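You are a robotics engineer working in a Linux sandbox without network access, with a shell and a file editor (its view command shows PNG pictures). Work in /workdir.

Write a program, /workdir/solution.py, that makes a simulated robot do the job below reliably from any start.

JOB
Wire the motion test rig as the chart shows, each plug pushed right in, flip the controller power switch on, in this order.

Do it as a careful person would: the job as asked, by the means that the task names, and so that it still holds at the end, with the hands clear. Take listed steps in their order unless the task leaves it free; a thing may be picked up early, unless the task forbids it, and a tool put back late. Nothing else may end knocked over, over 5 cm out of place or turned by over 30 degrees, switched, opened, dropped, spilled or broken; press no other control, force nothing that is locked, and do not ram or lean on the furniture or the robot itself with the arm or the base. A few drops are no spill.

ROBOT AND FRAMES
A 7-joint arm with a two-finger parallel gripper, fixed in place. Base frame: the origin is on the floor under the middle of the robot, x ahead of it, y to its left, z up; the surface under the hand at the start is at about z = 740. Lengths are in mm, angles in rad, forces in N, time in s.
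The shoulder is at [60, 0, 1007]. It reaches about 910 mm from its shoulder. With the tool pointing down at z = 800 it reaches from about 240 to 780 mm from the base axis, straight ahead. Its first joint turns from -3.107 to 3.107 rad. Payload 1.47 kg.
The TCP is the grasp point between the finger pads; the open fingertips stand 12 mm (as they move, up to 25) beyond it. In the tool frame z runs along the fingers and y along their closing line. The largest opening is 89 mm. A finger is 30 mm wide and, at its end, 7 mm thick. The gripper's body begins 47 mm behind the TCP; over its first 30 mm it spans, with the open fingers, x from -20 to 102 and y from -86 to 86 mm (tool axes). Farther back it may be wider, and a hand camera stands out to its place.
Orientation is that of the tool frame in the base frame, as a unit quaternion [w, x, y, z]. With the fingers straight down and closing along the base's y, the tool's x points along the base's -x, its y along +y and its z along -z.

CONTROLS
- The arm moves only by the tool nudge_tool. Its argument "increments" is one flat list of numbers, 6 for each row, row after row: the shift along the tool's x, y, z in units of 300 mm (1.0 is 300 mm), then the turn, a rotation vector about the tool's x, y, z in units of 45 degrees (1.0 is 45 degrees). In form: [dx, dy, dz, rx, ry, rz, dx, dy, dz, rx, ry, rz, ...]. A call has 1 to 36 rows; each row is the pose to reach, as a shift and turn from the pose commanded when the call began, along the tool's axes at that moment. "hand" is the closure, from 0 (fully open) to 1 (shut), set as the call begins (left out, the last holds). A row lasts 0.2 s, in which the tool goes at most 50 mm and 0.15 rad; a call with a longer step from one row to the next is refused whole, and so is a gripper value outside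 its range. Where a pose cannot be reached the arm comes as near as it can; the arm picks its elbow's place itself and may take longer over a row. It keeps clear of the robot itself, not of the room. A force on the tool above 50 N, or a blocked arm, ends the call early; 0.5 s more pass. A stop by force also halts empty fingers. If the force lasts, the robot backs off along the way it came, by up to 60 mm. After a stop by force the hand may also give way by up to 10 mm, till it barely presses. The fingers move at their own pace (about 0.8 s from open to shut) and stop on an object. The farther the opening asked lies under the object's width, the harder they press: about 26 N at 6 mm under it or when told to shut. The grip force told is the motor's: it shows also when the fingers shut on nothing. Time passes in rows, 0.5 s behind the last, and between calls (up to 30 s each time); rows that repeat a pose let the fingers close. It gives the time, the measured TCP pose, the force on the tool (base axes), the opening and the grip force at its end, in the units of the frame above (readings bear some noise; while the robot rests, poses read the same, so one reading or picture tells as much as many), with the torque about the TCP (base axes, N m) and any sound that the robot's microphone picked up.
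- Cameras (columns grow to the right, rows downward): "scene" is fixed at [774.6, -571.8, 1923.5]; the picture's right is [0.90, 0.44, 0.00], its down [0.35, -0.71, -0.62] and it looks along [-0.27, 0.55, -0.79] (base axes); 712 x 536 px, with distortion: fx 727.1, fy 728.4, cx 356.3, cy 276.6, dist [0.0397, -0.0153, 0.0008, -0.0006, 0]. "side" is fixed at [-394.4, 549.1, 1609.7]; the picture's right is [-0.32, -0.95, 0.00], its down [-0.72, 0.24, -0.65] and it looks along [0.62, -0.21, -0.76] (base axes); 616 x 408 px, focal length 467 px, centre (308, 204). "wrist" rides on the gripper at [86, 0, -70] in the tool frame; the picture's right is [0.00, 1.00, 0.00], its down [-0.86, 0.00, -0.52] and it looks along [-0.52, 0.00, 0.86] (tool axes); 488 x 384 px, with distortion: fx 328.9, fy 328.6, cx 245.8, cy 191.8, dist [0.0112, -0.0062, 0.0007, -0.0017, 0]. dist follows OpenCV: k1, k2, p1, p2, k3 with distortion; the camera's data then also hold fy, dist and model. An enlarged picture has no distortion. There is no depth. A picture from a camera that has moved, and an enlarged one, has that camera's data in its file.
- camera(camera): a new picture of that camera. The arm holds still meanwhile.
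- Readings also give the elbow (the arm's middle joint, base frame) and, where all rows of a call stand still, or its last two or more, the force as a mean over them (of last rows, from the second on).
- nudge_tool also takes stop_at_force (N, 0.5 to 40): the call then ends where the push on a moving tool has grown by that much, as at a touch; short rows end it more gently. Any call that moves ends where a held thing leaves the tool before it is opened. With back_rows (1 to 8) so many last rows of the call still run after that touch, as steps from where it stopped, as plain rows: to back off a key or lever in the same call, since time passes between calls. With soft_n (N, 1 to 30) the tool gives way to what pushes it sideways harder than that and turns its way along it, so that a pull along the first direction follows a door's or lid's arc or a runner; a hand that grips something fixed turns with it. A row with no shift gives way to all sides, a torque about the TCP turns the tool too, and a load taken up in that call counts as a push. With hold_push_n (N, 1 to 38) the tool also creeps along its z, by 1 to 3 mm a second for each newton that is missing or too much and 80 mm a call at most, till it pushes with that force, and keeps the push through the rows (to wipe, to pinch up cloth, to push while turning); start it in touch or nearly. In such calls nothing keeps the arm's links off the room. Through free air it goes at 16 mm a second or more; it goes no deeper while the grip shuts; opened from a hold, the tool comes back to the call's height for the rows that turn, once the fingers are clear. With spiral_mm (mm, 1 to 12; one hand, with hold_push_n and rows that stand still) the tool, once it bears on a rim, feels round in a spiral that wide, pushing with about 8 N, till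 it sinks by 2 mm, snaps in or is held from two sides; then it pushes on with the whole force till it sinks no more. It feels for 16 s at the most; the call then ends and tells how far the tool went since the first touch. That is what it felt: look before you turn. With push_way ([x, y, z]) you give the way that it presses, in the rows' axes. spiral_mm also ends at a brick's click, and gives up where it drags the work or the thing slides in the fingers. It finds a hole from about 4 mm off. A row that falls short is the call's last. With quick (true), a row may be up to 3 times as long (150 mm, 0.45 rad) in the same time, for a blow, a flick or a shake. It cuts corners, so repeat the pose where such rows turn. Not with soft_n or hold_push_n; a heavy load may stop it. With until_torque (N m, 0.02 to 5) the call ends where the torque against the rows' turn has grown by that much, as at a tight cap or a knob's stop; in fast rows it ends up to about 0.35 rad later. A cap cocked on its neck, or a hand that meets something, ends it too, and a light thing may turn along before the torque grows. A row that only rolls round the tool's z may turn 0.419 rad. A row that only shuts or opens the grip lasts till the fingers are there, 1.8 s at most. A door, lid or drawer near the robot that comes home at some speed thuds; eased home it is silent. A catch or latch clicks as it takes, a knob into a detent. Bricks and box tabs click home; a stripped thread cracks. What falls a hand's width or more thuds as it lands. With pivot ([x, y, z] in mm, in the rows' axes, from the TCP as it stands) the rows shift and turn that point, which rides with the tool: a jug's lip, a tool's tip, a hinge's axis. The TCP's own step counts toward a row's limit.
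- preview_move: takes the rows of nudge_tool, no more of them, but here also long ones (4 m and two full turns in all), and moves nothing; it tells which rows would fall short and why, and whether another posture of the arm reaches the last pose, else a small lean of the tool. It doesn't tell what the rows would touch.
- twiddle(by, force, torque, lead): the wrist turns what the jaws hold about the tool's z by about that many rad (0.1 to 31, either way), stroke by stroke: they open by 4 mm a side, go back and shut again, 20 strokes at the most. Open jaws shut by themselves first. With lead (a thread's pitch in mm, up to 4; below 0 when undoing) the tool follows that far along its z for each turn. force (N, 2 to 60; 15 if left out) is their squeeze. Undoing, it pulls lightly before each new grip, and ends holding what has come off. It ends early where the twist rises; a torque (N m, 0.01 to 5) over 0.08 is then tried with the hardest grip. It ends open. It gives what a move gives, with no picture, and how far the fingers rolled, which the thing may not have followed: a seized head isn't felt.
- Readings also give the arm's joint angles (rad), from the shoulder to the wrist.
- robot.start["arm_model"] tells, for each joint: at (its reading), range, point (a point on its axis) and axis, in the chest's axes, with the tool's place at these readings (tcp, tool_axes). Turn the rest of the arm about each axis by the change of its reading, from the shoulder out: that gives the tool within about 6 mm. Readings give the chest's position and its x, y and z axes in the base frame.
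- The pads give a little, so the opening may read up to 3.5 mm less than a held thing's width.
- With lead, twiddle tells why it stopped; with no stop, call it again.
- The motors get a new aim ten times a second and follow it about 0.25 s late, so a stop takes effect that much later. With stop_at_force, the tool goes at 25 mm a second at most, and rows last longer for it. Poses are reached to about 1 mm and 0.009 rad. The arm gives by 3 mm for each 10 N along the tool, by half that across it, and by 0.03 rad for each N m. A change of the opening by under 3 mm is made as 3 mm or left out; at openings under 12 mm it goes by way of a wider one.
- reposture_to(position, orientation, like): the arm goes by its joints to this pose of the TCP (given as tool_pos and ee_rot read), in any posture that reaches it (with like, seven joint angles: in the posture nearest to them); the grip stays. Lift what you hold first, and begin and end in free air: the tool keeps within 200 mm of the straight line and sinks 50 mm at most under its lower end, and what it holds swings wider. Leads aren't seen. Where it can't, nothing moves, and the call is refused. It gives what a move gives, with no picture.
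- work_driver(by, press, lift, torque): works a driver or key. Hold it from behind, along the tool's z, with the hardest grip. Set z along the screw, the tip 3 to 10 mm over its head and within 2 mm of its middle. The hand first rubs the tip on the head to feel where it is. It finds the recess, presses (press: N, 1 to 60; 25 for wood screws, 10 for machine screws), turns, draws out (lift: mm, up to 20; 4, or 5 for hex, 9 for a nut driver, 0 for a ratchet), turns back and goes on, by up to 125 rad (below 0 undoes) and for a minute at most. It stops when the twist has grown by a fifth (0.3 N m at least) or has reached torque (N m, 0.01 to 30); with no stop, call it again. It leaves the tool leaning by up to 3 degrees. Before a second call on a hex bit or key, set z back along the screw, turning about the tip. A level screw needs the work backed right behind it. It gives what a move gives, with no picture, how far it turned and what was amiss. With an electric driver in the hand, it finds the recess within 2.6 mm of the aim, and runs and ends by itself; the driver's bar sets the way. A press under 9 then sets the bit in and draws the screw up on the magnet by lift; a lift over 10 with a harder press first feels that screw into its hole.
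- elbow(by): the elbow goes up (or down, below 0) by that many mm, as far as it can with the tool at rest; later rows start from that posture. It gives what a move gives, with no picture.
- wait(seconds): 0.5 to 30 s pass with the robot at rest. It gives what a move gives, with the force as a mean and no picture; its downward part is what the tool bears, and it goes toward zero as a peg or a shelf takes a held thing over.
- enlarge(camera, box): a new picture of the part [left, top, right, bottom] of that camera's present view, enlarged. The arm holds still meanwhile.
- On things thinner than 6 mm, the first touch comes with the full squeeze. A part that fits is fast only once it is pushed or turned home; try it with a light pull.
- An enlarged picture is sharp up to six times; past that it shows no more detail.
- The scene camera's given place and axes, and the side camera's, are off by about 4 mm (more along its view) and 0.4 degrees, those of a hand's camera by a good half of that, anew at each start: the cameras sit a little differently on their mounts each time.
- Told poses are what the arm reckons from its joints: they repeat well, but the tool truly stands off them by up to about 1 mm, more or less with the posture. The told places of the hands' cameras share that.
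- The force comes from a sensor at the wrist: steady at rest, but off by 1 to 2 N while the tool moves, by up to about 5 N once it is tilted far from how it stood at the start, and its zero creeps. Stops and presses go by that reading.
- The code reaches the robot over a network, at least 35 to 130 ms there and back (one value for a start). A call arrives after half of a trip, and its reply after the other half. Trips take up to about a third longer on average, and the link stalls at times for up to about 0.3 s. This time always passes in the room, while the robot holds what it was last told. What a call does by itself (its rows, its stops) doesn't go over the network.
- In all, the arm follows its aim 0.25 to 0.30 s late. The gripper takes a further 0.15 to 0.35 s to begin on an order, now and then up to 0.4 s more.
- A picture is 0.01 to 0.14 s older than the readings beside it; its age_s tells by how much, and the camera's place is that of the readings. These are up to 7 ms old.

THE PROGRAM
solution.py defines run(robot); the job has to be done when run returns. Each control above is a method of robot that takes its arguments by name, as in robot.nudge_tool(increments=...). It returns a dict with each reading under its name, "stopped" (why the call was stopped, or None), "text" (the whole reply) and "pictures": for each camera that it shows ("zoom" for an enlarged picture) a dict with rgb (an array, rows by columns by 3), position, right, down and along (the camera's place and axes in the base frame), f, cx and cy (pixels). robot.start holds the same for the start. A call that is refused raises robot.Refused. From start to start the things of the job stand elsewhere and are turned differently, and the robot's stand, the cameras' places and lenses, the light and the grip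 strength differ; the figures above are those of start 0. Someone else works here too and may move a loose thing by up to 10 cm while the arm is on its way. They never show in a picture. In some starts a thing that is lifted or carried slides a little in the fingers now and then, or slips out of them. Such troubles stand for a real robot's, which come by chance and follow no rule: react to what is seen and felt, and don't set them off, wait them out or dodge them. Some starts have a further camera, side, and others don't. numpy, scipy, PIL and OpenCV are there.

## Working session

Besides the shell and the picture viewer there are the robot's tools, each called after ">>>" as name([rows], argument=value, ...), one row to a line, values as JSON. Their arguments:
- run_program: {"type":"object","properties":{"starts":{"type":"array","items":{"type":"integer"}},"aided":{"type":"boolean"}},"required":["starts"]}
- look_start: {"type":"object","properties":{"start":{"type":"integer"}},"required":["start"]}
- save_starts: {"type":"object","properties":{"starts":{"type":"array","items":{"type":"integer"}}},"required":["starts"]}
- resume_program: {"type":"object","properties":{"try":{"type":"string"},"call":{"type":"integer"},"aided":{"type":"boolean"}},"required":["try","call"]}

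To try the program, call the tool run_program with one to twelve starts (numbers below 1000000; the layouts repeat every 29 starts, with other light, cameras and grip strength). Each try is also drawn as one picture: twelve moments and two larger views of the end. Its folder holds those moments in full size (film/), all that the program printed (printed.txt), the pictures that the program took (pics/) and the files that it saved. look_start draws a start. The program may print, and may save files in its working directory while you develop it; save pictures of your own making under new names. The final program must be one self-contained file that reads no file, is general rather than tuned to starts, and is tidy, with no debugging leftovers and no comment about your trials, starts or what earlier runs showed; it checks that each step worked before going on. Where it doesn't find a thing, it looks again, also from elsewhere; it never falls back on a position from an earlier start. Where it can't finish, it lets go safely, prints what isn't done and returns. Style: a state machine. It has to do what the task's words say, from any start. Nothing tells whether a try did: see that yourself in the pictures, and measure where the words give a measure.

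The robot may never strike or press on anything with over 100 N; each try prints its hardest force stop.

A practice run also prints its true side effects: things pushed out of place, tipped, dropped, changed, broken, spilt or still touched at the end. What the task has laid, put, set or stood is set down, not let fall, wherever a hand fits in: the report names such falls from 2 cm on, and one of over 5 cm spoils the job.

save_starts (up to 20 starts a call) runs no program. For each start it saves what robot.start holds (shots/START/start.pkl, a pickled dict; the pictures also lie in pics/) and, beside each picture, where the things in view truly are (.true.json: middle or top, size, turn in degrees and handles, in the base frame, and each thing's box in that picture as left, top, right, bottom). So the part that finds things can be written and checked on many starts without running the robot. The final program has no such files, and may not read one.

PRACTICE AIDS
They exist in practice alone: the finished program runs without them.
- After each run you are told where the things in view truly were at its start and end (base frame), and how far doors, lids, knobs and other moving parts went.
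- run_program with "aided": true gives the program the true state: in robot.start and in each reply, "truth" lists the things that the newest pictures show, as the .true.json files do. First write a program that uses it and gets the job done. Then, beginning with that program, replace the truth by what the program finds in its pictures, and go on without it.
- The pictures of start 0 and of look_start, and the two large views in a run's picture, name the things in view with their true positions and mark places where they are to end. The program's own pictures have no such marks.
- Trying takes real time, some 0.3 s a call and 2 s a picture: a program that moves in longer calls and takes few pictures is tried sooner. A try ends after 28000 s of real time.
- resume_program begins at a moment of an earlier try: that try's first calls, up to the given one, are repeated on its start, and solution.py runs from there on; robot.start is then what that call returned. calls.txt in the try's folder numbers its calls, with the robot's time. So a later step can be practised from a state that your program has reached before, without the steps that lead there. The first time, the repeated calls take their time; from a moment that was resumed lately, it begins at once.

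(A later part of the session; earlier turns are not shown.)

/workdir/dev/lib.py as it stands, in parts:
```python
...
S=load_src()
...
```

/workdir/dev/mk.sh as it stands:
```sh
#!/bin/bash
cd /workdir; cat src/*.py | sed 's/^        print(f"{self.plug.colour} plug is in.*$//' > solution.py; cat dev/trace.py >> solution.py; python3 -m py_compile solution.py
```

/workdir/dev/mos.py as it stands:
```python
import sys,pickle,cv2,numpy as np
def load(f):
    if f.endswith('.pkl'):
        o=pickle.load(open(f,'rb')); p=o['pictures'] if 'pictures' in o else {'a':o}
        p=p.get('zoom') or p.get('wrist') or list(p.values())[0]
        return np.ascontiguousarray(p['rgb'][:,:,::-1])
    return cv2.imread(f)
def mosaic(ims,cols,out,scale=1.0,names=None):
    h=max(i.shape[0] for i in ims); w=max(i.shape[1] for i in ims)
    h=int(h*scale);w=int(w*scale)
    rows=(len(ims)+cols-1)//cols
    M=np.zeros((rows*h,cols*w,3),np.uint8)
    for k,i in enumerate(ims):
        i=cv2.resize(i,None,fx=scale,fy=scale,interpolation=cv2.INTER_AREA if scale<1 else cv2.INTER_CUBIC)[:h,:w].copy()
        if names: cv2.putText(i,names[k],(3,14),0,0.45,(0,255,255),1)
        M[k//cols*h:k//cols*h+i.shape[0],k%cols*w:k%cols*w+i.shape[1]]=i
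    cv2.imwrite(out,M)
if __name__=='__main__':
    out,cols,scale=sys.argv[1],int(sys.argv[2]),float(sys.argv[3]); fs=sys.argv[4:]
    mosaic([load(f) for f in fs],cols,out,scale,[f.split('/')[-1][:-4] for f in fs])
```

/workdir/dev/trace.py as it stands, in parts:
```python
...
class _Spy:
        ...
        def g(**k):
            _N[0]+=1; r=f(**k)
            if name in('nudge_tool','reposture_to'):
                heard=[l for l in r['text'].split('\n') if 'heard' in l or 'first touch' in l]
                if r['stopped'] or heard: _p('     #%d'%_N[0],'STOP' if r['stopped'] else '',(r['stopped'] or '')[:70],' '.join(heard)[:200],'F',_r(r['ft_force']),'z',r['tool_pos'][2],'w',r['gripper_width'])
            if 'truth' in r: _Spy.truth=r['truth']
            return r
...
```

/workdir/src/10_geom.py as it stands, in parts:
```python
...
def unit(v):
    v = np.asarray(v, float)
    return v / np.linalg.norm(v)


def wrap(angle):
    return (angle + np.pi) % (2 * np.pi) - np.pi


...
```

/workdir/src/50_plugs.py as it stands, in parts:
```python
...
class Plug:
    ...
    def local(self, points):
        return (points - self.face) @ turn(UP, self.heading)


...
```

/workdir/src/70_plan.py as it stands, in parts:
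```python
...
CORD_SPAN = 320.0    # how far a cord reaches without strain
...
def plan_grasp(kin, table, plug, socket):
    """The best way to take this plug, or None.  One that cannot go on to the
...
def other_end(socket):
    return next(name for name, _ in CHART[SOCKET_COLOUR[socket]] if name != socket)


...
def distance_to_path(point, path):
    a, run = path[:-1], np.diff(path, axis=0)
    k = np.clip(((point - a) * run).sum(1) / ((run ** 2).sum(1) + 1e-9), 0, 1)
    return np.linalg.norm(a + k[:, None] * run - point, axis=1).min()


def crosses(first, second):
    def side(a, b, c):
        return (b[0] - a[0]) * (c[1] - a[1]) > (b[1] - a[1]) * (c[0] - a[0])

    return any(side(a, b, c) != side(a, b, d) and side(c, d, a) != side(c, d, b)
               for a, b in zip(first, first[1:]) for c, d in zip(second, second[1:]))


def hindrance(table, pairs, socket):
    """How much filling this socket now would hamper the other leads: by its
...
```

```bash
cd /workdir; cat src/70_plan.py
```

```text
# ---------------------------------------------------------------- planning

CARRY_Z = SOCKET_Z + 13.0
CARRY_V = -85.0
CORD_SPAN = 320.0    # how far a cord reaches without strain
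PITCHES = (0.0, 0.12, 0.22, 0.34)


@dataclass
class Grasp:
    """How the hand comes down on a plug or a cord."""
    target: Plug
    pitch: float
    roll: float
    opening: float
    setback: float    # of the pads behind the plug's face
    lift: float       # of the fingertips over the table
    cost: float = 0.0

    @property
    def axes(self):
        return tool_axes(self.target.heading, self.pitch, self.roll)

    @property
    def upward(self):
        return turn(level(self.target.heading), self.roll) @ UP

    @property
    def position(self):
        axes, outer = self.axes, self.opening / 2 + PAD_THICKNESS
        position = self.target.face - level(self.target.heading) * self.setback - axes @ [PAD_HALF, 0, FINGER_REACH]
        lowest = position[2] + min(axes[2] @ [-PAD_HALF, y, FINGER_REACH] for y in (-outer, outer))
        return position + self.upward * (TABLE_Z + self.lift - lowest) / self.upward[2]


@dataclass
class Hold:
    """How a plug sits in the hand: its face in the tool frame, and the tool's
    pitch that makes it level."""
    face: np.ndarray
    pitch: float

    def pose(self, face, heading, roll=0.0):
        axes = tool_axes(heading, self.pitch, roll)
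        return face - axes @ self.face, axes


def hold_of(grasp, position):
    return Hold((grasp.target.face - position) @ grasp.axes * [1, 0, 1], grasp.pitch)


def can_insert(kin, rig, socket, hold, margin=0.0):
    position, axes = hold.pose(rig.sockets[socket] + margin * level(rig.heading), rig.heading)
    return (gap_to(BLOCKS, rig.local(position + hand_points(14) @ axes.T)) > 0.3
            and kin.posture(position + 5 * level(rig.heading), axes) is not None)


def cords_in_way(table, grasp):
    """The area of cord that the fingers would land on or pinch."""
    plug, half = grasp.target, PLUG_WIDTH[grasp.target.colour] / 2
    along = (-grasp.setback - 2 * PAD_HALF - 1, -grasp.setback + 1)
    on_top = table.cords_at(plug, (max(along[0], -PLUG_LENGTH - 3), along[1]), (-1, half - 2), plug.colour)
    if grasp.lift > 2 * CORD_RADIUS:
        return on_top
    outer = grasp.opening / 2 + PAD_THICKNESS + 1
    return (on_top + table.cords_at(plug, along, (half + 1, half + 9), plug.colour)
            + table.cords_at(plug, along, (half + 9, outer)))


def fits(kin, table, grasp, ignore=None):
    return (table.clearance(grasp.position, grasp.axes, grasp.opening, ignore) > 1
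            and kin.posture(grasp.position, grasp.axes) is not None)


def plan_grasp(kin, table, plug, socket):
    """The best way to take this plug, or None.  One that cannot go on to the
    socket costs more, as the plug has to be laid down and taken again."""
    away = -np.sign(np.sin(plug.heading - table.rig.heading))
    ways = [(0.0, 26, 5, 1.8, 0.0), (0.0, 21, 5, 1.8, 0.3), (0.0, 21, 11, 1.8, 0.7), (0.0, 24, 5, 6.0, 1.5)]
    ways += [(away * roll, 23, 5, 1.2, 0.3 + 3 * roll) for roll in (0.1, 0.2, 0.28, 0.36, 0.44, 0.5)]
    grasps = []
    for pitch in PITCHES:
        upright = Grasp(plug, pitch, 0.0, 26, 5, 1.8)
        direct = can_insert(kin, table.rig, socket, hold_of(upright, upright.position), margin=2.5)
        grasps += [Grasp(plug, pitch, roll, opening, setback, lift, cost + 2 * pitch + 2.5 * (not direct))
                   for roll, opening, setback, lift, cost in ways
                   if pitch <= 0.12 or (lift < 2 * CORD_RADIUS and abs(roll) <= 0.2)]
    return next((grasp for grasp in sorted(grasps, key=lambda g: g.cost)
                 if cords_in_way(table, grasp) <= 20 and fits(kin, table, grasp, plug)), None)


def awkwardness(kin, table, spot, plug):
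    """How bad a place on the table is for this plug."""
    u, v, _ = table.rig.local(spot.middle)
    others = [np.linalg.norm(other.middle - spot.middle) for other in table.plugs if other is not plug]
    return (min(table.cords_at(spot, (-45, 15), (-1, 28), plug.colour), 150)
            + 0.5 * min(table.cords_at(spot, (-60, 30), (-1, 42), plug.colour), 100)
            + 3 * max(0, v + 105) + 5 * max(0, -225 - v) + 4 * max(0, 60 - min(others, default=60))
            + 3 * max(0, np.linalg.norm((spot.middle - kin.shoulder)[:2]) - 640))


def overstretch(table, socket, point, length):
    """By how much a point is too far from the lead's plugged-in end for this length of cord."""
    if other_end(socket) not in table.filled:
        return 0.0
    anchor = table.rig.sockets[other_end(socket)] - 45 * level(table.rig.heading)
    return max(0.0, np.linalg.norm((point - anchor)[:2]) - length)


def plan_tug(kin, table, plug, socket):
    """Where to pinch the plug's cord and where to draw it to, or None."""
    best, best_cost = None, np.inf
    for spot in table.trace(plug)[:36:2]:
        grasp, span = Grasp(spot, 0.0, 0.0, 18, -PAD_HALF, 0.8), np.linalg.norm(spot.face - plug.middle)
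        if (table.cords_at(spot, (-18, 18), (-1, 19), plug.colour) > 8
                or table.cords_at(spot, (-16, 16), (9, 17)) > 32 or not fits(kin, table, grasp)):
            continue
        for heading, length in itertools.product(np.arange(0, 6.28, np.pi / 8), (50, 85, 120, 160)):
            goal = spot.face + length * level(heading)
            trail = plug.middle - goal
            if np.linalg.norm(trail) < span + 30 or not -250 < table.rig.local(goal)[1] < -90:
                continue
            after = Plug(plug.colour, goal + (span + 20) * unit(trail), np.arctan2(trail[1], trail[0]), 1.0)
            cost = (awkwardness(kin, table, after, plug) + 0.3 * (length + span)
                    + 0.2 * np.linalg.norm(after.face - table.rig.sockets[socket])
                    + 10 * overstretch(table, socket, goal, CORD_SPAN - span))
            if cost < best_cost and kin.posture(goal + 35 * UP, grasp.axes) is not None:
                best, best_cost = (grasp, goal), cost
    return best


def free_spot(kin, table, plug, hold, socket):
    """Where on the table the held plug can be laid down and taken again easily."""
    rig, best, best_cost = table.rig, plug, np.inf
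    u = rig.local(plug.face)[0]
    for du, v in itertools.product(range(-120, 121, 20), range(-220, -90, 15)):
        spot = Plug(plug.colour, rig.world([u + du, v, LYING_Z]), plug.heading, 1.0)
        cost = (awkwardness(kin, table, spot, plug) + 0.5 * np.linalg.norm(spot.face - plug.face)
                + 0.2 * np.linalg.norm(spot.face - rig.sockets[socket])
                + 10 * overstretch(table, socket, spot.face, CORD_SPAN - 30))
        if cost < best_cost:
            pose = hold.pose(spot.face, spot.heading)
            if table.clearance(*pose, 26, plug) > 1 and kin.posture(*pose) is not None:
                best, best_cost = spot, cost
    return best


def other_end(socket):
    return next(name for name, _ in CHART[SOCKET_COLOUR[socket]] if name != socket)


def pairings(table):
    """Loose plugs with the sockets they should go to: a lead's left end to its
    left socket, so that the cord does not cross itself.  A plug that was not
    seen is looked for where its cord ends."""
    rig, pairs = table.rig, []
    for colour in CHART:
        sockets, plugs = table.open_sockets(colour), table.plugs_of(colour)
        known = plugs or [Plug(colour, rig.sockets[name], rig.heading, 1.0)
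                          for name, _ in CHART[colour] if name not in sockets]
        if known and len(plugs) < len(sockets):
            plugs += [Plug(colour, end.face - 30 * level(end.heading), end.heading + np.pi, 0.0)
                      for end in table.trace(known[0])[-1:]]
        pairs += zip(sorted(plugs, key=lambda plug: rig.local(plug.middle)[0]), sockets)
    return pairs


def distance_to_path(point, path):
    a, run = path[:-1], np.diff(path, axis=0)
    k = np.clip(((point - a) * run).sum(1) / ((run ** 2).sum(1) + 1e-9), 0, 1)
    return np.linalg.norm(a + k[:, None] * run - point, axis=1).min()


def crosses(first, second):
    def side(a, b, c):
        return (b[0] - a[0]) * (c[1] - a[1]) > (b[1] - a[1]) * (c[0] - a[0])

    return any(side(a, b, c) != side(a, b, d) and side(c, d, a) != side(c, d, b)
               for a, b in zip(first, first[1:]) for c, d in zip(second, second[1:]))


def hindrance(table, pairs, socket):
    """How much filling this socket now would hamper the other leads: by its
    cord lying on their plugs, or on their cords where they must come back across it."""
    rig = table.rig
    lying = {name: rig.local(plug.middle)[:2] for plug, name in pairs}
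    mouth = {name: np.array([rig.local(point)[0], 0.0]) for name, point in rig.sockets.items()}
    out = np.array([0.0, -75.0])
    path, far = [mouth[socket] - 3 * out, mouth[socket] + out], other_end(socket)
    if far in table.filled:
        path += [k * mouth[socket] + (1 - k) * mouth[far] + 1.9 * out for k in (0.75, 0.25)] + [mouth[far] + out]
    elif far in lying:
        bend = path[1] + [60 * np.sign(lying[far][0] - path[1][0]), -45]
        path += [bend, bend + unit(lying[far] - bend) * 170]
    path, total = np.array(path), 0.0
    for name, place in lying.items():
        if name not in (socket, far):
            rest = other_end(name)
            cord = [place, lying[rest]] if rest in lying else [place, mouth[rest] + 1.3 * out, mouth[rest]]
            total += (3 * np.exp(-(distance_to_path(place, path[:2]) / 55) ** 4)
                      + 2 * np.exp(-(distance_to_path(place, path[1:]) / 40) ** 2)
                      + 4 * (crosses(path, cord) and crosses(path, [place, mouth[name] + 0.6 * out])))
    return total
```

```bash
cd /workdir; cat src/80_job.py
```

```text
# ----------------------------------------------------------- state machine

SURVEY_Z = TABLE_Z + 360.0
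MAX_PICKS = 45


class Job:
    """Each state is a method that returns the next state, or None at the end."""

    def __init__(self, robot):
        self.robot, self.arm = robot, Arm(robot)
        self.kin = self.arm.kin
        self.rig = self.table = None
        self.filled = []            # sockets with their plug pushed home
        self.tries = Counter()      # of each step
        self.failures = Counter()   # at each socket
        self.mirages = []           # places where a closer look showed no plug
        self.socket = self.plug = self.grasp = self.hold = None
        self.switched = False

    def again(self, step, limit):
        self.tries[step] += 1
        return self.tries[step] <= limit

    @property
    def ahead(self):
        return level(self.rig.heading)

    def reach_upright(self, position, axes):
        """Travel high up to this pose, arriving with the elbow upright."""
        arm, joints = self.arm, self.kin.posture(position, axes)
        if joints is not None and abs(arm.joints[2]) > 0.8:
            if arm.position[2] < SURVEY_Z - 40:
                arm.travel(at_height(arm.position, TRAVEL_Z), arm.axes)
                arm.travel(position, axes)
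            arm.reposture(position, axes, joints)
        return arm.travel(position, axes)

    def overview(self, places):
        """Pictures of the table in front of the rig, from these places (u, v)."""
        views, axes = [], tool_axes(self.rig.heading, 0.35)
        for u, v in places:
            go = self.reach_upright if abs(u) < 150 else self.arm.travel
            go(self.rig.world([u, v, SURVEY_Z]), axes)
            views.append(self.arm.look())
        return views

    # ------------------------------------------------------------- the rig

    def find_rig(self):
        views = [View(picture) for picture in self.robot.start["pictures"].values()]
        self.rig = locate_rig(views)
        for azimuth in self.kin.azimuth(self.arm.position) + np.array([0, 0.6, 1.2, -0.6, -1.2]):
            if self.rig is None:
                self.arm.travel(at_height(self.kin.shoulder + 400 * level(azimuth), SURVEY_Z), tool_axes(azimuth, 0.7))
                views.append(self.arm.look())
                self.rig = locate_rig(views)
        return self.give_up if self.rig is None else self.measure_sockets

    def measure_sockets(self):
        arm, rough = self.arm, self.rig
        arm.set_opening(FULL_OPENING)
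        views = self.overview([(50, -165), (-200, -165)])
        for u in np.array([-170, -20, 130, 280]) + 35 * self.tries["sockets"]:
            position = rough.world([u, -120, TRAVEL_Z])
            facing = rough.heading + min(0, wrap(self.kin.azimuth(position) - 0.15 - rough.heading))
            arm.travel(position, tool_axes(facing + np.pi, -0.15))
            views.append(arm.look())
        if not arm.mount.any():
            arm.mount = fit_mount(views)
            views = [arm.remount(view) for view in views]
        rig = measure_rig(views[2:], rough)
        if rig is not None:
            rig.sockets = {**rough.sockets, **rig.sockets}
            self.rig = rig
        if len(self.rig.sockets) == len(SOCKET_COLOUR):
            return self.survey
        return self.measure_sockets if self.again("sockets", 3) else self.give_up

    # ---------------------------------------------------------- the choice

    def survey(self):
        if len(self.filled) == len(SOCKET_COLOUR):
            return self.inspect
        if not self.again("pick", MAX_PICKS):
            return self.give_up
        self.arm.travel(at_height(self.arm.position, max(self.arm.position[2], TRAVEL_Z)), self.arm.axes)
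        self.arm.set_opening(FULL_OPENING)
        places = [(-290, -140), (50, -165), (390, -135)]
        if self.rig.local(self.arm.position)[0] > 50:
            places.reverse()
        self.table = Table(self.overview(places), self.rig, self.filled, self.mirages)
        return self.choose

    def choose(self):
        pairs, options = pairings(self.table), []
        for plug, socket in pairs:
            grasp = plan_grasp(self.kin, self.table, plug, socket) if plug.score else None
            cost = 4.5 if grasp is None else grasp.cost
            options.append((cost + hindrance(self.table, pairs, socket) + 1.5 * self.failures[socket], socket, plug))
        if not options:
            return self.survey if self.again("survey", 3) else self.give_up
        _, self.socket, self.plug = min(options, key=lambda option: option[0])
        return self.aim

    def failed(self):
        self.failures[self.socket] += 1
        return self.survey

    def hover(self, plug):
        """Put the camera over a plug."""
        for pitch in (0.0, 0.2, 0.4):
            position = at_height(plug.middle - level(plug.heading) * (10 + 150 * pitch), TRAVEL_Z)
            axes = tool_axes(plug.heading, pitch)
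            if self.kin.posture(position, axes) is not None:
                return self.arm.travel(position, axes)
        azimuth = self.kin.azimuth(plug.middle)
        return self.arm.travel(at_height(plug.middle - 150 * level(azimuth), TRAVEL_Z), tool_axes(azimuth, 0.7))

    def aim(self):
        """Look at the chosen plug from close by, and settle how to take it."""
        for _ in range(3):
            guess = self.plug
            if not self.hover(guess):
                return self.tug
            view = self.arm.look_closely(guess.middle, 1.7) if guess.score else self.arm.look()
            near = Table([view], self.rig, self.filled)
            plug = min(near.plugs_of(guess.colour), key=lambda p: np.linalg.norm(p.middle - guess.middle), default=None)
            moved = np.inf if plug is None else np.linalg.norm(plug.middle - guess.middle)
            if moved > 120 or plug.score < 0.8:
                self.mirages.append(guess.middle)
                return self.failed() if guess.score > 0.95 else self.tug
            self.plug = plug
            if guess.score and moved < 25 and abs(wrap(plug.heading - guess.heading)) < 0.6:
                self.grasp = plan_grasp(self.kin, near, plug, self.socket)
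                return self.tug if self.grasp is None else self.grip
        return self.failed()

    # ------------------------------------------------------------ handling

    def descend(self, grasp):
        """Bring the open fingers down round a plug or cord; True if they got there."""
        arm, position = self.arm, grasp.position
        arm.set_opening(grasp.opening)
        if not (arm.travel(position + grasp.upward * (TRAVEL_Z - position[2]), grasp.axes)
                and arm.move(position + 24 * grasp.upward, step=12, stop_at_force=8) and arm.settle()):
            return False
        if not arm.move(position, step=4, stop_at_force=3.5):
            arm.move(arm.position + 0.6 * grasp.upward)
        return (arm.position - position) @ grasp.upward < max(1.5, 6.5 - grasp.lift)

    def withdraw(self, upward=UP):
        self.arm.move(self.arm.position + 25 * upward, step=8)
        self.arm.move(self.arm.position + upward * (TRAVEL_Z - self.arm.position[2]), step=25)

    def holding(self):
        return abs(self.arm.opening - PLUG_WIDTH[self.plug.colour]) < 2.5

    def grip(self):
        arm, grasp = self.arm, self.grasp
        if self.descend(grasp):
            arm.set_opening(0)
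            if self.holding():
                self.hold = hold_of(grasp, arm.measured()[0])
                return self.lift
            missed = arm.opening < 8
            arm.set_opening(grasp.opening)
            if missed:
                self.withdraw(grasp.upward)
                return self.failed()
        self.withdraw(grasp.upward)
        return self.tug

    def held_face(self):
        return self.arm.position + self.arm.axes @ self.hold.face

    def lift(self):
        """Raise the plug and bring it clear of the rig, with the hand upright."""
        face, heading = self.held_face() + 14 * self.grasp.upward, self.plug.heading
        u, v, _ = self.rig.local(face)
        clear = self.rig.world([u, min(v, CARRY_V), TABLE_Z + 28])
        path = [self.hold.pose(face, heading, self.grasp.roll), self.hold.pose(clear, heading)]
        if not self.arm.follow(path, step=10, stop_at_force=7) or not self.holding():
            return self.let_go
        return self.carry if can_insert(self.kin, self.rig, self.socket, self.hold) else self.lay_aside

    def carry(self):
        arm, rig = self.arm, self.rig
        u = rig.local(rig.sockets[self.socket])[0]
        raised = arm.position + UP * (CARRY_Z - self.held_face()[2])
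        if not (arm.move(raised, step=10, stop_at_force=7)
                and arm.follow(arm.arc(*self.hold.pose(rig.world([u, CARRY_V, CARRY_Z]), rig.heading))
                               + [self.hold.pose(rig.world([u, -55, CARRY_Z]), rig.heading)],
                               step=15, swing=0.1, stop_at_force=7)):
            return self.let_go
        self.tries["push"] = 0
        return self.check_hold

    def see_hold(self):
        """Update how the plug sits in the hand; False if it does not show there."""
        view = self.arm.look_closely(self.held_face() - 4 * self.arm.axes[:, 0], 3.0)
        face, pitch, plainness = fit_held(view, self.plug.colour, self.hold.face, self.hold.pitch)
        if plainness < 0.5:
            return False
        self.hold = Hold(face, pitch if abs(pitch - self.hold.pitch) > 0.03 else self.hold.pitch)
        return True

    def check_hold(self):
        if not self.holding():
            return self.let_go
        self.plug = Plug(self.plug.colour, at_height(self.held_face(), LYING_Z), self.rig.heading, 1.0)
        if self.see_hold() and can_insert(self.kin, self.rig, self.socket, self.hold):
            return self.insert
        self.failures[self.socket] += 1
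        return self.lay_aside

    def push_home(self, force):
        """Press along the socket's axis; True if the plug is heard snapping in."""
        arm = self.arm
        arm.send([(arm.position, arm.axes)] * 3, hold_push_n=force, spiral_mm=5,
                 push_way=(self.ahead @ arm.axes).tolist())
        arm.resync()
        return "snap" in arm.reply["text"].partition("heard")[2].split("\n")[0]

    def insert(self):
        arm, tip = self.arm, TIPS[self.plug.colour][0]
        home, axes = self.hold.pose(self.rig.sockets[self.socket], self.rig.heading)
        before = home - (tip + 6) * self.ahead
        if (arm.follow([(before - 6 * self.ahead + 10 * UP, axes), (before, axes)], step=8, stop_at_force=7)
                and arm.settle() and self.holding()):
            arm.move(home - (tip + 1) * self.ahead, step=3, stop_at_force=5)
            snapped = self.push_home(32)
            gap = (home - arm.measured()[0]) @ self.ahead
            if not snapped and gap < tip - 4:
                snapped = self.push_home(38)
                gap = (home - arm.measured()[0]) @ self.ahead
            if snapped or gap < 1.5:
                return self.release
        arm.move(arm.position - (tip + 8) * self.ahead, step=5, stop_at_force=30)
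        u = self.rig.local(self.held_face())[0]
        if not arm.move(*self.hold.pose(self.rig.world([u, -55, CARRY_Z]), self.rig.heading), step=8, stop_at_force=8):
            return self.let_go
        if self.again("push", 2):
            return self.check_hold
        self.failures[self.socket] += 1
        return self.lay_aside

    def release(self):
        self.arm.set_opening(24)
        self.withdraw()
        self.filled.append(self.socket)
        print(f"{self.plug.colour} plug is in {self.socket}")
        return self.survey

    # ------------------------------------------------------------ recovery

    def put_down(self):
        """Lower the hand till the plug or the fingers meet the table, and open."""
        arm = self.arm
        if arm.opening > 8:
            drop = (arm.position + hand_points(26) @ arm.axes.T)[:, 2].min() - TABLE_Z - 1
            arm.move(arm.position - UP * drop, step=4, stop_at_force=3.5)
        arm.set_opening(26)
        self.withdraw()

    def let_go(self):
        """The plug slipped out or its cord is caught."""
        self.put_down()
        return self.failed()

    def lay_aside(self):
        """Lay the held plug where it can be taken better."""
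        arm = self.arm
        spot = free_spot(self.kin, self.table, self.plug, self.hold, self.socket)
        over = at_height(spot.face, self.held_face()[2])
        arm.follow(arm.arc(*self.hold.pose(over, spot.heading)), step=15, swing=0.1, stop_at_force=7)
        self.put_down()
        return self.survey

    def tug(self):
        """Draw a plug that cannot be taken out into the open by its cord."""
        arm, plan = self.arm, plan_tug(self.kin, self.table, self.plug, self.socket)
        if plan is None:
            return self.failed()
        grasp, goal = plan
        if not (self.hover(grasp.target) and self.centre_on_cord(grasp) and self.descend(grasp)):
            self.withdraw()
            return self.failed()
        arm.set_opening(0)
        floor, pull = arm.position[2], goal - grasp.target.face
        if arm.opening > 1.5:
            path = [arm.position + 3 * UP + 10 * unit(pull), arm.position + 15 * UP + 40 * unit(pull),
                    arm.position + 15 * UP + pull]
            arm.follow([(point, arm.axes) for point in path], step=10, stop_at_force=6)
            arm.move(at_height(arm.position, floor + 4), step=4, stop_at_force=3.5)
        arm.set_opening(grasp.opening)
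        self.withdraw()
        self.failures[self.socket] += 0.3
        return self.survey

    def centre_on_cord(self, grasp):
        """Shift a grasp sideways onto its cord as a close look shows it; False if it is gone."""
        spot = grasp.target
        near = Table([self.arm.look_closely(spot.face, 2.5)], self.rig, self.filled)
        x, y, _ = spot.local(near.cords[spot.colour]).T
        across = y[(abs(x) < PAD_HALF) & (abs(y) < 14)]
        if len(across) < 15:
            return False
        spot.face = spot.face + level(spot.heading + np.pi / 2) * (across.min() + across.max()) / 2
        return True

    # ------------------------------------------------------------- the end

    def inspect(self):
        """See from above that every plug still sits right in."""
        arm, rig = self.arm, self.rig
        arm.set_opening(26)
        for socket in sorted(self.filled, key=lambda name: rig.local(rig.sockets[name])[0]):
            mouth, colour = rig.sockets[socket], SOCKET_COLOUR[socket]
            u = rig.local(mouth)[0]
            if abs(rig.local(arm.position) - [u, -82, TRAVEL_Z]).max() > 50:
                arm.travel(rig.world([u + 40, -82, TRAVEL_Z]), tool_axes(rig.heading, 0.35))
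            gap = gap_at_socket(arm.look_closely(mouth - 18 * self.ahead, 4.0), rig, socket)
            if gap is None:
                self.filled.remove(socket)
            elif gap > 2.0:
                self.socket, self.plug = socket, Plug(colour, mouth - gap * self.ahead, rig.heading, 1.0)
                return self.reseat if self.again("reseat", 6) else self.give_up
        return self.flip_switch if len(self.filled) == len(SOCKET_COLOUR) else self.survey

    def reseat(self):
        """Take a plug that stands out of its socket and push it home."""
        arm = self.arm
        grasp = Grasp(self.plug, 0.22, 0.0, 24, 6, SOCKET_Z - TABLE_Z - 8)
        if self.descend(grasp):
            arm.set_opening(0)
            if self.holding():
                self.hold = hold_of(grasp, arm.measured()[0])
                self.push_home(38)
            arm.set_opening(24)
        self.withdraw()
        return self.inspect

    def flip_switch(self):
        """Push the lever over with a finger's inner face, then feel that it stays there."""
        arm, rig = self.arm, self.rig

        def place(v, height=101):
            return rig.world([0, v, TABLE_Z + height])

        arm.travel(at_height(arm.position, TRAVEL_Z), arm.axes)
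        arm.set_opening(44)
        if (arm.travel(place(25, TRAVEL_Z - TABLE_Z), tool_axes(rig.heading - np.pi / 2))
                and arm.move(place(25), step=10, stop_at_force=5)):
            arm.move(place(53), step=2, stop_at_force=38)
            arm.move(place(38), step=5)
            touched = not arm.move(place(60), step=1.5, stop_at_force=3)
            self.switched = touched and rig.local(arm.position)[1] > 49
            arm.move(place(40), step=5)
        self.withdraw()
        return self.flip_switch if not self.switched and self.again("switch", 2) else self.finish

    def give_up(self):
        return self.finish

    def finish(self):
        if self.rig is not None:
            self.arm.travel(self.rig.world([50, -165, SURVEY_Z - 100]), tool_axes(self.rig.heading, 0.35))
        for socket, colour in SOCKET_COLOUR.items():
            if socket not in self.filled:
                print(f"not done: {colour} plug into {socket}")
        print("the controller is switched on" if self.switched else "not done: power switch")
        return None


def run(robot):
    job = Job(robot)
    state = job.find_rig
    while state is not None:
        state = state()
```

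```bash
cd /workdir; cat dev/trace.py dev/order.py dev/lib.py dev/show.py; ls runs shots | head -80; df -h . | tail -1
```

```text
# ---- development tracing
import pickle, traceback
_LOG=[]; _DATA=[]; _N=[0]
def _p(*a):
    s=' '.join(str(x) for x in a); _LOG.append(s)
def _r(x,n=1): return np.round(np.asarray(x,float),n).tolist()
class _Spy:
    def __init__(s,robot): s._r=robot; s.start=robot.start; s.Refused=robot.Refused
    def __getattr__(s,name):
        f=getattr(s._r,name)
        def g(**k):
            _N[0]+=1; r=f(**k)
            if name in('nudge_tool','reposture_to'):
                heard=[l for l in r['text'].split('\n') if 'heard' in l or 'first touch' in l]
                if r['stopped'] or heard: _p('     #%d'%_N[0],'STOP' if r['stopped'] else '',(r['stopped'] or '')[:70],' '.join(heard)[:200],'F',_r(r['ft_force']),'z',r['tool_pos'][2],'w',r['gripper_width'])
            if 'truth' in r: _Spy.truth=r['truth']
            return r
        return g
_Spy.truth=None
_fit=fit_held
def fit_held(view,colour,face,pitch):
    r=_fit(view,colour,face,pitch); _DATA.append(('held',_N[0],dict(view.__dict__),colour,face,pitch))
    _p('     held #%d'%_N[0],_r(face),'d',_r(r[0]-face),'pitch',round(pitch,2),'d',round(r[1]-pitch,3),'q',round(r[2],2),'w',view.opening); return r
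_ti=Table.__init__
def _tinit(s,views,rig,filled,*a):
    _ti(s,views,rig,filled,*a); _DATA.append(('table',_N[0],[dict(v.__dict__) for v in views],dict(rig.__dict__),list(filled),_Spy.truth))
    _p('     table #%d'%_N[0],' '.join('%s(%d,%d,%d|%.2f)'%(p.colour[0],*rig.local(p.middle)[:2],np.degrees(wrap(p.heading-rig.heading)),p.score) for p in sorted(s.plugs,key=lambda p:p.colour)))
Table.__init__=_tinit
_ph=Job.push_home
def _push(s,*a,**k):
    r=_ph(s,*a,**k); P,R=s.arm.measured(); _p('     push',a,r,'face-socket',_r(s.rig.axes@(P+R@s.hold.face-s.rig.sockets[s.socket])),'F',_r(s.rig.axes@s.arm.force),'w',s.arm.opening,'tilt',_r(rotvec(R@tool_axes(s.rig.heading,s.hold.pitch).T)@s.rig.axes.T,3)); return r
Job.push_home=_push
_gs=gap_at_socket
def gap_at_socket(view,rig,socket):
    r=_gs(view,rig,socket); _DATA.append(('gap',_N[0],dict(view.__dict__),dict(rig.__dict__),socket)); _p('     gap #%d'%_N[0],socket,r); return r
_pt=plan_tug
def plan_tug(kin,table,plug,socket):
    r=_pt(kin,table,plug,socket); _p('     tugplan',r and (_r(table.rig.local(r[0].target.face)[:2],0),_r(table.rig.local(r[1])[:2],0))); return r
_de=Job.descend
def _desc(s,g):
    r=_de(s,g)
    if not r: _p('     descend failed, off',_r(s.arm.position-g.position),'joints',_r(s.arm.joints,2))
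    return r
Job.descend=_desc
def run(robot):
    job=Job(_Spy(robot)); state=job.find_rig; names=[]
    try:
        while state is not None:
            n=state.__name__; x=''; names.append(n)
            if n=='aim': x=(job.plug.colour,job.socket,round(float(job.plug.score),2))
            if n=='grip': g=job.grasp; x=dict(p=g.pitch,r=round(float(g.roll),2),o=g.opening,s=g.setback,l=g.lift,c=round(float(g.cost),1))
            if n=='lift': x=job.arm.opening
            _p('#%d %.0fs'%(_N[0],job.arm.reply['time']),n,x)
            state=state()
    except Exception:
        _p(traceback.format_exc()); print(traceback.format_exc()[-600:])
    open('log.txt','w').write('\n'.join(_LOG)+'\n'); pickle.dump(_DATA,open('data.pkl','wb'))
    C=Counter(names); print({k:C[k] for k in C if k in('survey','tug','lay_aside','let_go','insert','turn_over','reseat','search')},dict(job.failures))
import sys; sys.path.insert(0,'dev')
from lib import *; import json
# the greedy order on the true layouts, with a crude model of how the free end is dragged
U={n:u for e in S.CHART.values() for n,u in e}
for s in range(29):
    st=pickle.load(open(f'shots/{s}/start.pkl','rb')); T={}
    for f in glob.glob(f'shots/{s}/pics/*.true.json'):
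        J=json.load(open(f)); J=J if isinstance(J,list) else J.get('things',J)
        for t in J: T[(t['name'],tuple(t['centre']))]=t
    T=list(T.values()); rig=truth_rig(T); rig.origin=rig.world([0,-30,0]); K=S.Kinematics(st)
    rig.sockets={n:rig.world([u,0,778]) for n,u in U.items()}
    P=[S.Plug(t['name'].split()[0],np.array(t['centre'])+9*S.level(np.radians(t['yaw']+90)),np.radians(t['yaw']+90),1.) for t in T if 'plug' in t['name']]
    filled=[]; out=[]
    while P:
        tb=S.Table.__new__(S.Table); tb.rig=rig; tb.filled=filled; tb.plugs=P; tb.cords={c:np.zeros((0,3)) for c in S.CHART}
        tb.blocks=np.vstack([S.BLOCKS]+[(U[n]-8,U[n]+8,-32,0,46) for n in filled])
        pairs=S.pairings(tb); o=[]
        for p,n in pairs:
            g=S.plan_grasp(K,tb,p,n); h=S.hindrance(tb,pairs,n); o.append(((4.5 if g is None else g.cost)+h,n,p,g,h))
        c,n,p,g,h=min(o,key=lambda x:x[0]); filled=filled+[n]; P=[q for q in P if q is not p]
        for q in P:
            if q.colour==p.colour:
                a=rig.world([U[n],-90,747]); d=np.linalg.norm(q.face-a)
                if d>325: q.face=a+(q.face-a)*325/d
        out.append(n.replace('controller ','').replace(' motor','m').replace('end ','').replace('bed ','')+('!' if g is None else '~' if g.cost>2.4 else '')+('(%.0f)'%h if h>1.5 else ''))
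    print(s,' '.join(out))
import glob,pickle,sys,os
sys.path.insert(0,'/workdir/dev')
from mos import mosaic
import cv2,numpy as np
def load_src():
    g={'__name__':'sol'}
    import types
    m=types.ModuleType('sol'); sys.modules['sol']=m
    for f in sorted(glob.glob('/workdir/src/*.py')): exec(compile(open(f).read(),f,'exec'),m.__dict__)
    return m
S=load_src()
def V(d):
    v=S.View.__new__(S.View); v.__dict__.update(d); return v
def data(f):
    D=pickle.load(open(f,'rb')); return {k:(V(v) if isinstance(v,dict) and 'rgb' in v else v) for k,v in D.items()}
def bgr(v): return np.ascontiguousarray(v.rgb[:,:,::-1])
def truth_rig(T):
    sw=[t for t in T if 'switch' in t['name']][0]; ax=S.unit(sw['axis']); return S.Rig(S.at_height(sw['pivot'],0),np.arctan2(ax[1],ax[0])-np.pi/2)
def mounted(f):
    D=data(f); m=S.fit_mount([D[k] for k in D if k[:2] in('sv','pl')])
    for v in D.values():
        if isinstance(v,S.View): R=v.tool[1]; v.origin=v.origin+R@m[:3]; v.axes=v.axes@S.Rotation.from_rotvec(R@m[3:]).as_matrix().T
    return D
def poly(im,px,col,closed=True): cv2.polylines(im,[(np.array(px)*16).astype(np.int32)],closed,col,1,cv2.LINE_AA,4)
def dots(im,px,col):
    for p in px: cv2.circle(im,tuple((p*16).astype(int)),10,col,-1,cv2.LINE_AA,4)
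COL={'red':(60,60,255),'green':(60,200,60),'blue':(255,120,40),'white':(255,255,255),'yellow':(0,220,240)}
def draw_table(T,k=1.3):
    im=np.full((int(460*k),int(1250*k),3),50,np.uint8); rig=T.rig
    px=lambda P:(np.array([680,110])-np.asarray(P)[...,:2])*k
    for b in T.blocks: poly(im,px([(b[0],b[2]),(b[1],b[2]),(b[1],b[3]),(b[0],b[3])]),(150,150,150))
    for c,P in T.cords.items():
        for p in px(rig.local(P)).astype(int): cv2.circle(im,tuple(p),1,tuple(int(.7*x) for x in COL[c]),-1)
    for p in T.plugs:
        poly(im,px(rig.local(p.face+np.array([(0,8,0),(14,0,0),(0,-8,0),(-24,-8,0),(-24,8,0)])@S.turn(S.UP,p.heading).T)),COL[p.colour])
        for s in T.trace(p): dots(im,px(rig.local([s.face])),(255,0,255))
    return im
def runlog(d):
    return pickle.load(open(glob.glob(f'/workdir/runs/{d}/data.pkl')[0],'rb'))
def gam(v): return (255*(bgr(v)/255.)**0.75).astype(np.uint8)
def rig_of(d): return S.Rig(d['origin'],d['heading'],d['sockets'])
import sys; sys.path.insert(0,'/workdir/dev')
from lib import *
# usage: show.py cols scale run:n,n,n[.k] ...
ims=[]
for a in sys.argv[3:]:
    d,ns=a.split(':'); L=runlog(d)
    for n in ns.split(','):
        n,_,k=n.partition('.')
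        for e in L:
            if e[1]==int(n):
                vs=e[2] if isinstance(e[2],list) else [e[2]]
                for v in ([vs[int(k)]] if k else vs):
                    im=gam(V(v)); cv2.putText(im,f'{d[4:]} #{n}',(4,14),0,0.5,(0,255,255),1); ims.append(im)
mosaic(ims,int(sys.argv[1]),'/workdir/view/a.png',float(sys.argv[2]))
runs:
003_start0
004_start0
005_start0
006_start0
008_start10
009_start15
009_start27
009_start28
009_start4
009_start9
010_start11
010_start25
011_start25

shots:
0
1
10
11
12
13
14
15
16
17
18
19
2
20
21
22
23
24
25
26
27
28
3
4
5
6
7
8
9
/dev/vda        252G  1.9G   80G   3% /
```

View /workdir/start0/pics/000_scene.png

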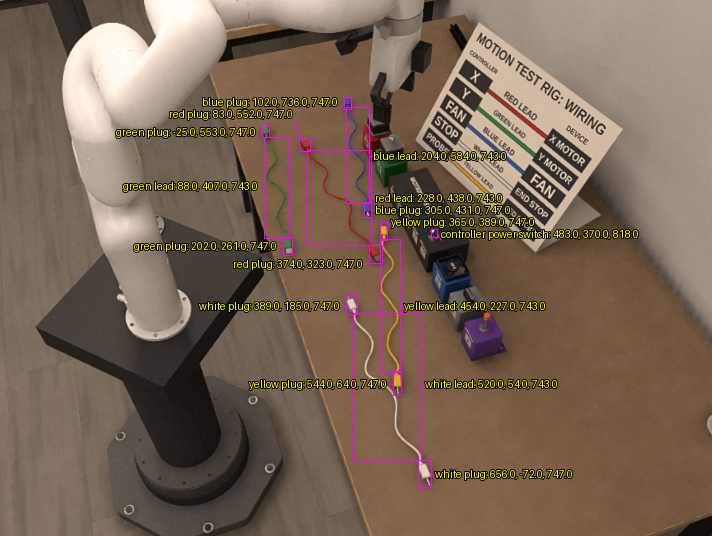

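```bash
cd /workdir; cp -r src old/src2; python3 - <<'E'
s=open('src/70_plan.py').read()
i=s.index('def hindrance')
s=s[:i]+'''class Forecast:
    """A rough idea of how the cords will come to lie, for finding the order
    in which the leads hamper each other least."""

    OUT = np.array([0.0, -75.0])    # a cord's run from its socket down to the table

    def __init__(self, table, pairs):
        rig, self.filled = table.rig, table.filled
        self.lying = {name: rig.local(plug.middle)[:2] for plug, name in pairs}
        self.mouth = {name: np.array([rig.local(point)[0], 0.0]) for name, point in rig.sockets.items()}
        self.hampers, self.least = functools.cache(self.hampers), functools.cache(self.least)

    def place(self, socket, anchored):
        """Where this socket's plug lies; plugging in its other end may draw it along."""
        place, anchor = self.lying[socket], self.mouth[other_end(socket)] + self.OUT
        if not anchored or other_end(socket) in self.filled:
            return place
        return anchor + unit(place - anchor) * min(np.linalg.norm(place - anchor), CORD_SPAN)

    def laid_cord(self, socket, anchored):
        mouth, far, out = self.mouth[socket], other_end(socket), self.OUT
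        path = [mouth - 3 * out, mouth + out]
        if anchored:
            path += [k * mouth + (1 - k) * self.mouth[far] + 1.9 * out for k in (0.75, 0.25)] + [self.mouth[far] + out]
        elif far in self.lying:
            bend = path[1] + [60 * np.sign(self.lying[far][0] - path[1][0]), -45]
            path += [bend, bend + unit(self.lying[far] - bend) * 170]
        return np.array(path)

    def hampers(self, socket, anchored, other, other_anchored):
        """How much filling a socket hampers another's plug: by standing in the hand's
        way, by covering it, or by covering its cord where it must come back across."""
        path, place, rest = self.laid_cord(socket, anchored), self.place(other, other_anchored), other_end(other)
        cord = [place, self.mouth[rest] + 1.3 * self.OUT, self.mouth[rest]] if other_anchored else [
            place, self.lying.get(rest, place)]
        return (3 * np.exp(-(distance_to_path(place, path[:2]) / 55) ** 4)
                + 2 * np.exp(-(distance_to_path(place, path[1:]) / 40) ** 2)
                + 4 * (crosses(path, cord) and crosses(path, [place, self.mouth[other] + 0.6 * self.OUT])))

    def cost(self, socket, left=None):
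        """The hindrance to come if this socket is filled next."""
        left = frozenset(self.lying) if left is None else left

        def anchored(name):
            far = other_end(name)
            return far in self.filled or (far in self.lying and far not in left)

        return self.least(left - {socket}) + sum(self.hampers(socket, anchored(socket), other, anchored(other))
                                                 for other in left - {socket, other_end(socket)})

    def least(self, left):
        return min((self.cost(socket, left) for socket in left), default=0.0)
'''
open('src/70_plan.py','w').write(s)
s=open('src/80_job.py').read()
s=s.replace('''        for plug, socket in pairs:
            grasp = plan_grasp(self.kin, self.table, plug, socket) if plug.score else None
            cost = 4.5 if grasp is None else grasp.cost
            options.append((cost + hindrance(self.table, pairs, socket) + 1.5 * self.failures[socket], socket, plug))
''','''        forecast = Forecast(self.table, pairs)
        for plug, socket in pairs:
            grasp = plan_grasp(self.kin, self.table, plug, socket) if plug.score else None
            cost = 2.5 if grasp is None else 0.15 * grasp.cost
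            options.append((cost + forecast.cost(socket) + 1.5 * self.failures[socket], socket, plug))
''')
open('src/80_job.py','w').write(s)
s=open('dev/order.py').read()
s=s.replace("o=[]\n","o=[]; F=S.Forecast(tb,pairs)\n").replace("h=S.hindrance(tb,pairs,n); o.append(((4.5 if g is None else g.cost)+h,n,p,g,h))","h=F.cost(n); o.append(((2.5 if g is None else .15*g.cost)+h,n,p,g,h-F.least(frozenset(F.lying)-{n})))").replace("h>1.5","h>1.0")
open('dev/order.py','w').write(s)
E
python3 --version; time python3 dev/order.py
```

```text
Python 3.13.15
0 X(5) stop PROBE STOP probe FAN fan Ym Y Xm
1 PROBE(4) FAN Xm X Ym stop Y probe STOP(4) fan!
2 X(8) PROBE STOP(4) FAN Ym Xm Y stop probe fan!
3 PROBE stop FAN probe STOP fan Y Ym X Xm
4 X(2) PROBE(1) STOP Ym Y FAN fan Xm stop! probe
5 PROBE fan(1) Y(5) STOP stop probe FAN X Ym Xm
6 stop FAN(1) PROBE(4) fan(2) Y Ym X Xm STOP probe
7 PROBE STOP FAN fan X stop Ym Y Xm probe
8 stop fan(1) PROBE STOP FAN Y X Ym Xm probe
9 Y(6) STOP stop probe PROBE fan Ym(2) Xm FAN! X
10 Ym Y STOP FAN X Xm stop probe PROBE fan
11 PROBE(3) STOP(3) FAN Y X Ym Xm stop probe fan!
12 Y(9) PROBE STOP FAN fan X stop probe Ym Xm
13 PROBE STOP stop probe Y(1) fan FAN X Ym Xm
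14 Y(7) stop PROBE probe STOP fan FAN Ym X Xm
15 STOP(4) PROBE FAN X Ym fan Y stop Xm probe
16 Y(5) stop PROBE STOP fan FAN Ym X Xm probe
17 stop(2) probe PROBE fan STOP FAN Y Ym X Xm
18 PROBE fan STOP stop probe FAN Y X Ym Xm
19 PROBE stop Ym(4) Y(1) STOP FAN fan X Xm probe
20 stop STOP(2) PROBE probe FAN(3) X Ym Xm fan! Y
21 PROBE(2) FAN Y stop Ym X Xm fan STOP probe
22 PROBE STOP fan stop probe FAN(1) Ym Y X Xm
23 stop PROBE STOP FAN probe Xm fan X Y Ym
24 PROBE STOP fan stop probe FAN Y Ym X Xm
25 PROBE STOP FAN fan X stop Y Ym Xm probe
26 Y(4) PROBE stop probe fan STOP FAN X Ym Xm
27 Y PROBE STOP fan FAN X stop probe Ym Xm
28 PROBE(4) fan(2) stop STOP probe Xm FAN X Y Ym
real	0m21.254s
user	0m21.245s
sys	0m0.096s
```

```bash
cd /workdir; grep -n "class Forecast" src/70_plan.py; cat >> dev/order.py <<'E'
E
python3 - <<'E'
s=open('/workdir/dev/order.py').read()
s=s.replace("for s in range(29):","for s in (map(int,sys.argv[1:]) if sys.argv[1:] else range(29)):")
s=s.replace("        c,n,p,g,h=min(","        if sys.argv[1:] and not filled: print('  ',' '.join('%s:%s(%d,%d,%d)%s'%(n.split()[-1],p.colour[0],*rig.local(p.middle)[:2],np.degrees(S.wrap(p.heading-rig.heading)),'!' if g is None else '%.1f'%g.cost) for c,n,p,g,h in o))\n        c,n,p,g,h=min(")
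open('/workdir/dev/order.py','w').write(s)
E
python3 dev/order.py 1 2 11 20 9 4
```

```text
184:class Forecast:
   X:r(233,-79,-77)0.0 motor:r(587,-160,103)0.2 Y:g(93,-219,-104)0.0 motor:g(447,-132,76)0.2 fan:b(53,-49,-87)0.6 FAN:b(413,-68,93)0.0 stop:w(-391,-167,-109)0.0 STOP:w(-45,-50,71)0.9 probe:y(-257,-138,-95)0.2 PROBE:y(105,-108,85)0.0
1 PROBE(4) FAN Xm X Ym stop Y probe STOP(4) fan!
   X:r(24,-98,-73)0.0 motor:r(371,-205,108)0.2 Y:g(91,-224,-97)0.0 motor:g(453,-183,83)0.2 fan:b(54,-39,-97)0.9 FAN:b(412,3,83)1.1 stop:w(-223,-51,-87)0.6 STOP:w(137,-84,95)0.0 probe:y(-376,-171,-111)0.2 PROBE:y(-38,-47,62)0.9
2 X(8) PROBE STOP(4) FAN Ym Xm Y stop probe fan!
   X:r(44,-150,-80)0.0 motor:r(404,-210,99)0.2 Y:g(107,-144,-91)0.0 motor:g(472,-133,88)0.2 fan:b(12,-27,-87)1.4 FAN:b(373,-43,93)1.1 stop:w(-296,-75,-87)0.0 STOP:w(68,-96,93)0.0 probe:y(-398,-134,-98)0.2 PROBE:y(-36,-81,81)0.0
11 PROBE(3) STOP(3) FAN Y X Ym Xm stop probe fan!
   X:r(105,-119,-74)0.0 motor:r(452,-227,109)0.2 Y:g(130,-180,-89)0.0 motor:g(487,-138,88)0.2 fan:b(95,-28,-88)1.1 FAN:b(455,-41,91)0.4 stop:w(-411,-137,-101)0.0 STOP:w(-54,-66,78)0.0 probe:y(-385,-65,-83)0.2 PROBE:y(-22,-108,96)0.0
20 stop STOP(2) PROBE probe FAN(3) X Ym Xm fan! Y
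   X:r(103,-224,-90)0.0 motor:r(468,-228,90)0.2 Y:g(17,-63,-89)0.0 motor:g(382,-69,90)0.2 fan:b(153,-50,-108)0.6 FAN:b(496,62,72)1.3 stop:w(-269,-179,-107)0.0 STOP:w(79,-70,72)0.0 probe:y(-416,9,-81)0.2 PROBE:y(-55,-49,99)0.9
9 Y(6) STOP stop probe PROBE fan Ym(2) Xm FAN! X
   X:r(208,-141,-83)0.0 motor:r(569,-178,96)0.2 Y:g(125,-111,-76)0.0 motor:g(478,-200,104)0.2 fan:b(56,-232,-98)0.0 FAN:b(414,-182,81)0.0 stop:w(-426,-88,-91)0.0 STOP:w(-69,-151,113)0.0 probe:y(-283,-116,-96)0.2 PROBE:y(71,-37,81)0.9
4 X(2) PROBE(1) STOP Ym Y FAN fan Xm stop! probe
```

```bash
cd /workdir; python3 - <<'E'
s=open('src/70_plan.py').read()
s=s.replace('''        cord = [place, self.mouth[rest] + 1.3 * self.OUT, self.mouth[rest]] if other_anchored else [
            place, self.lying.get(rest, place)]
        return (3 * np.exp(-(distance_to_path(place, path[:2]) / 55) ** 4)
                + 2 * np.exp(-(distance_to_path(place, path[1:]) / 40) ** 2)
''','''        in_way = np.interp(place[1], [-110, -60], [3, 5]) * np.exp(-(distance_to_path(place, path[:2]) / 52) ** 4)
        if rest == socket:
            return in_way
        cord = [place, self.mouth[rest] + 1.3 * self.OUT, self.mouth[rest]] if other_anchored else [
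            place, self.lying.get(rest, place)]
        return (in_way + 2 * np.exp(-(distance_to_path(place, path[1:]) / 40) ** 2)
''')
s=s.replace("for other in left - {socket, other_end(socket)})","for other in left - {socket})")
open('src/70_plan.py','w').write(s)
E
python3 dev/order.py
```

```text
0 X(7) stop PROBE STOP probe FAN fan Ym Y Xm
1 PROBE(5) stop fan(4) STOP FAN Xm X Y Ym probe
2 X(9) PROBE STOP(6) stop probe fan! Xm FAN Y Ym
3 PROBE Y FAN STOP stop probe fan Ym X Xm
4 X(2) PROBE(1) STOP Ym Y FAN fan Xm stop! probe
5 PROBE fan(1) Y(5) STOP stop probe FAN X Ym Xm
6 stop STOP(6) PROBE fan(2) probe FAN(3) Y Ym X Xm
7 PROBE fan STOP FAN X stop Ym Y Xm probe
8 stop fan(1) PROBE STOP FAN Y X Ym Xm probe
9 Y(8) STOP stop probe PROBE fan FAN! X Ym Xm
10 Ym Y STOP FAN X Xm stop probe PROBE fan
11 fan(6) PROBE STOP FAN(2) Y X stop Ym Xm probe
12 Y(9) PROBE STOP fan stop probe FAN X Ym Xm
13 PROBE STOP stop probe Y(1) fan FAN X Ym Xm
14 Y(7) PROBE stop probe STOP fan FAN Ym X Xm
15 STOP(5) PROBE fan FAN stop probe X Y Ym Xm
16 PROBE fan(1) Y(4) STOP FAN stop Ym X Xm probe
17 stop(2) probe PROBE fan STOP FAN Y Ym X Xm
18 PROBE fan STOP stop probe FAN Y X Ym Xm
19 PROBE stop Ym(4) Y(2) STOP FAN fan X Xm probe
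20 stop STOP(2) PROBE probe fan(2) FAN(2) X Y Ym Xm
21 stop fan(4) PROBE STOP FAN Y Ym X Xm probe
22 PROBE STOP fan stop probe FAN(1) Ym Y X Xm
23 stop PROBE STOP FAN probe Xm fan X Y Ym
24 PROBE STOP fan stop probe FAN Y Ym X Xm
25 PROBE STOP fan FAN X stop Y Ym Xm probe
26 Y(4) PROBE stop probe fan STOP FAN X Ym Xm
27 Y PROBE STOP fan FAN X stop probe Ym Xm
28 PROBE(4) fan(2) stop STOP probe Xm FAN X Y Ym
```

```bash
cd /workdir; dev/mk.sh
```

```text
(no output)
```

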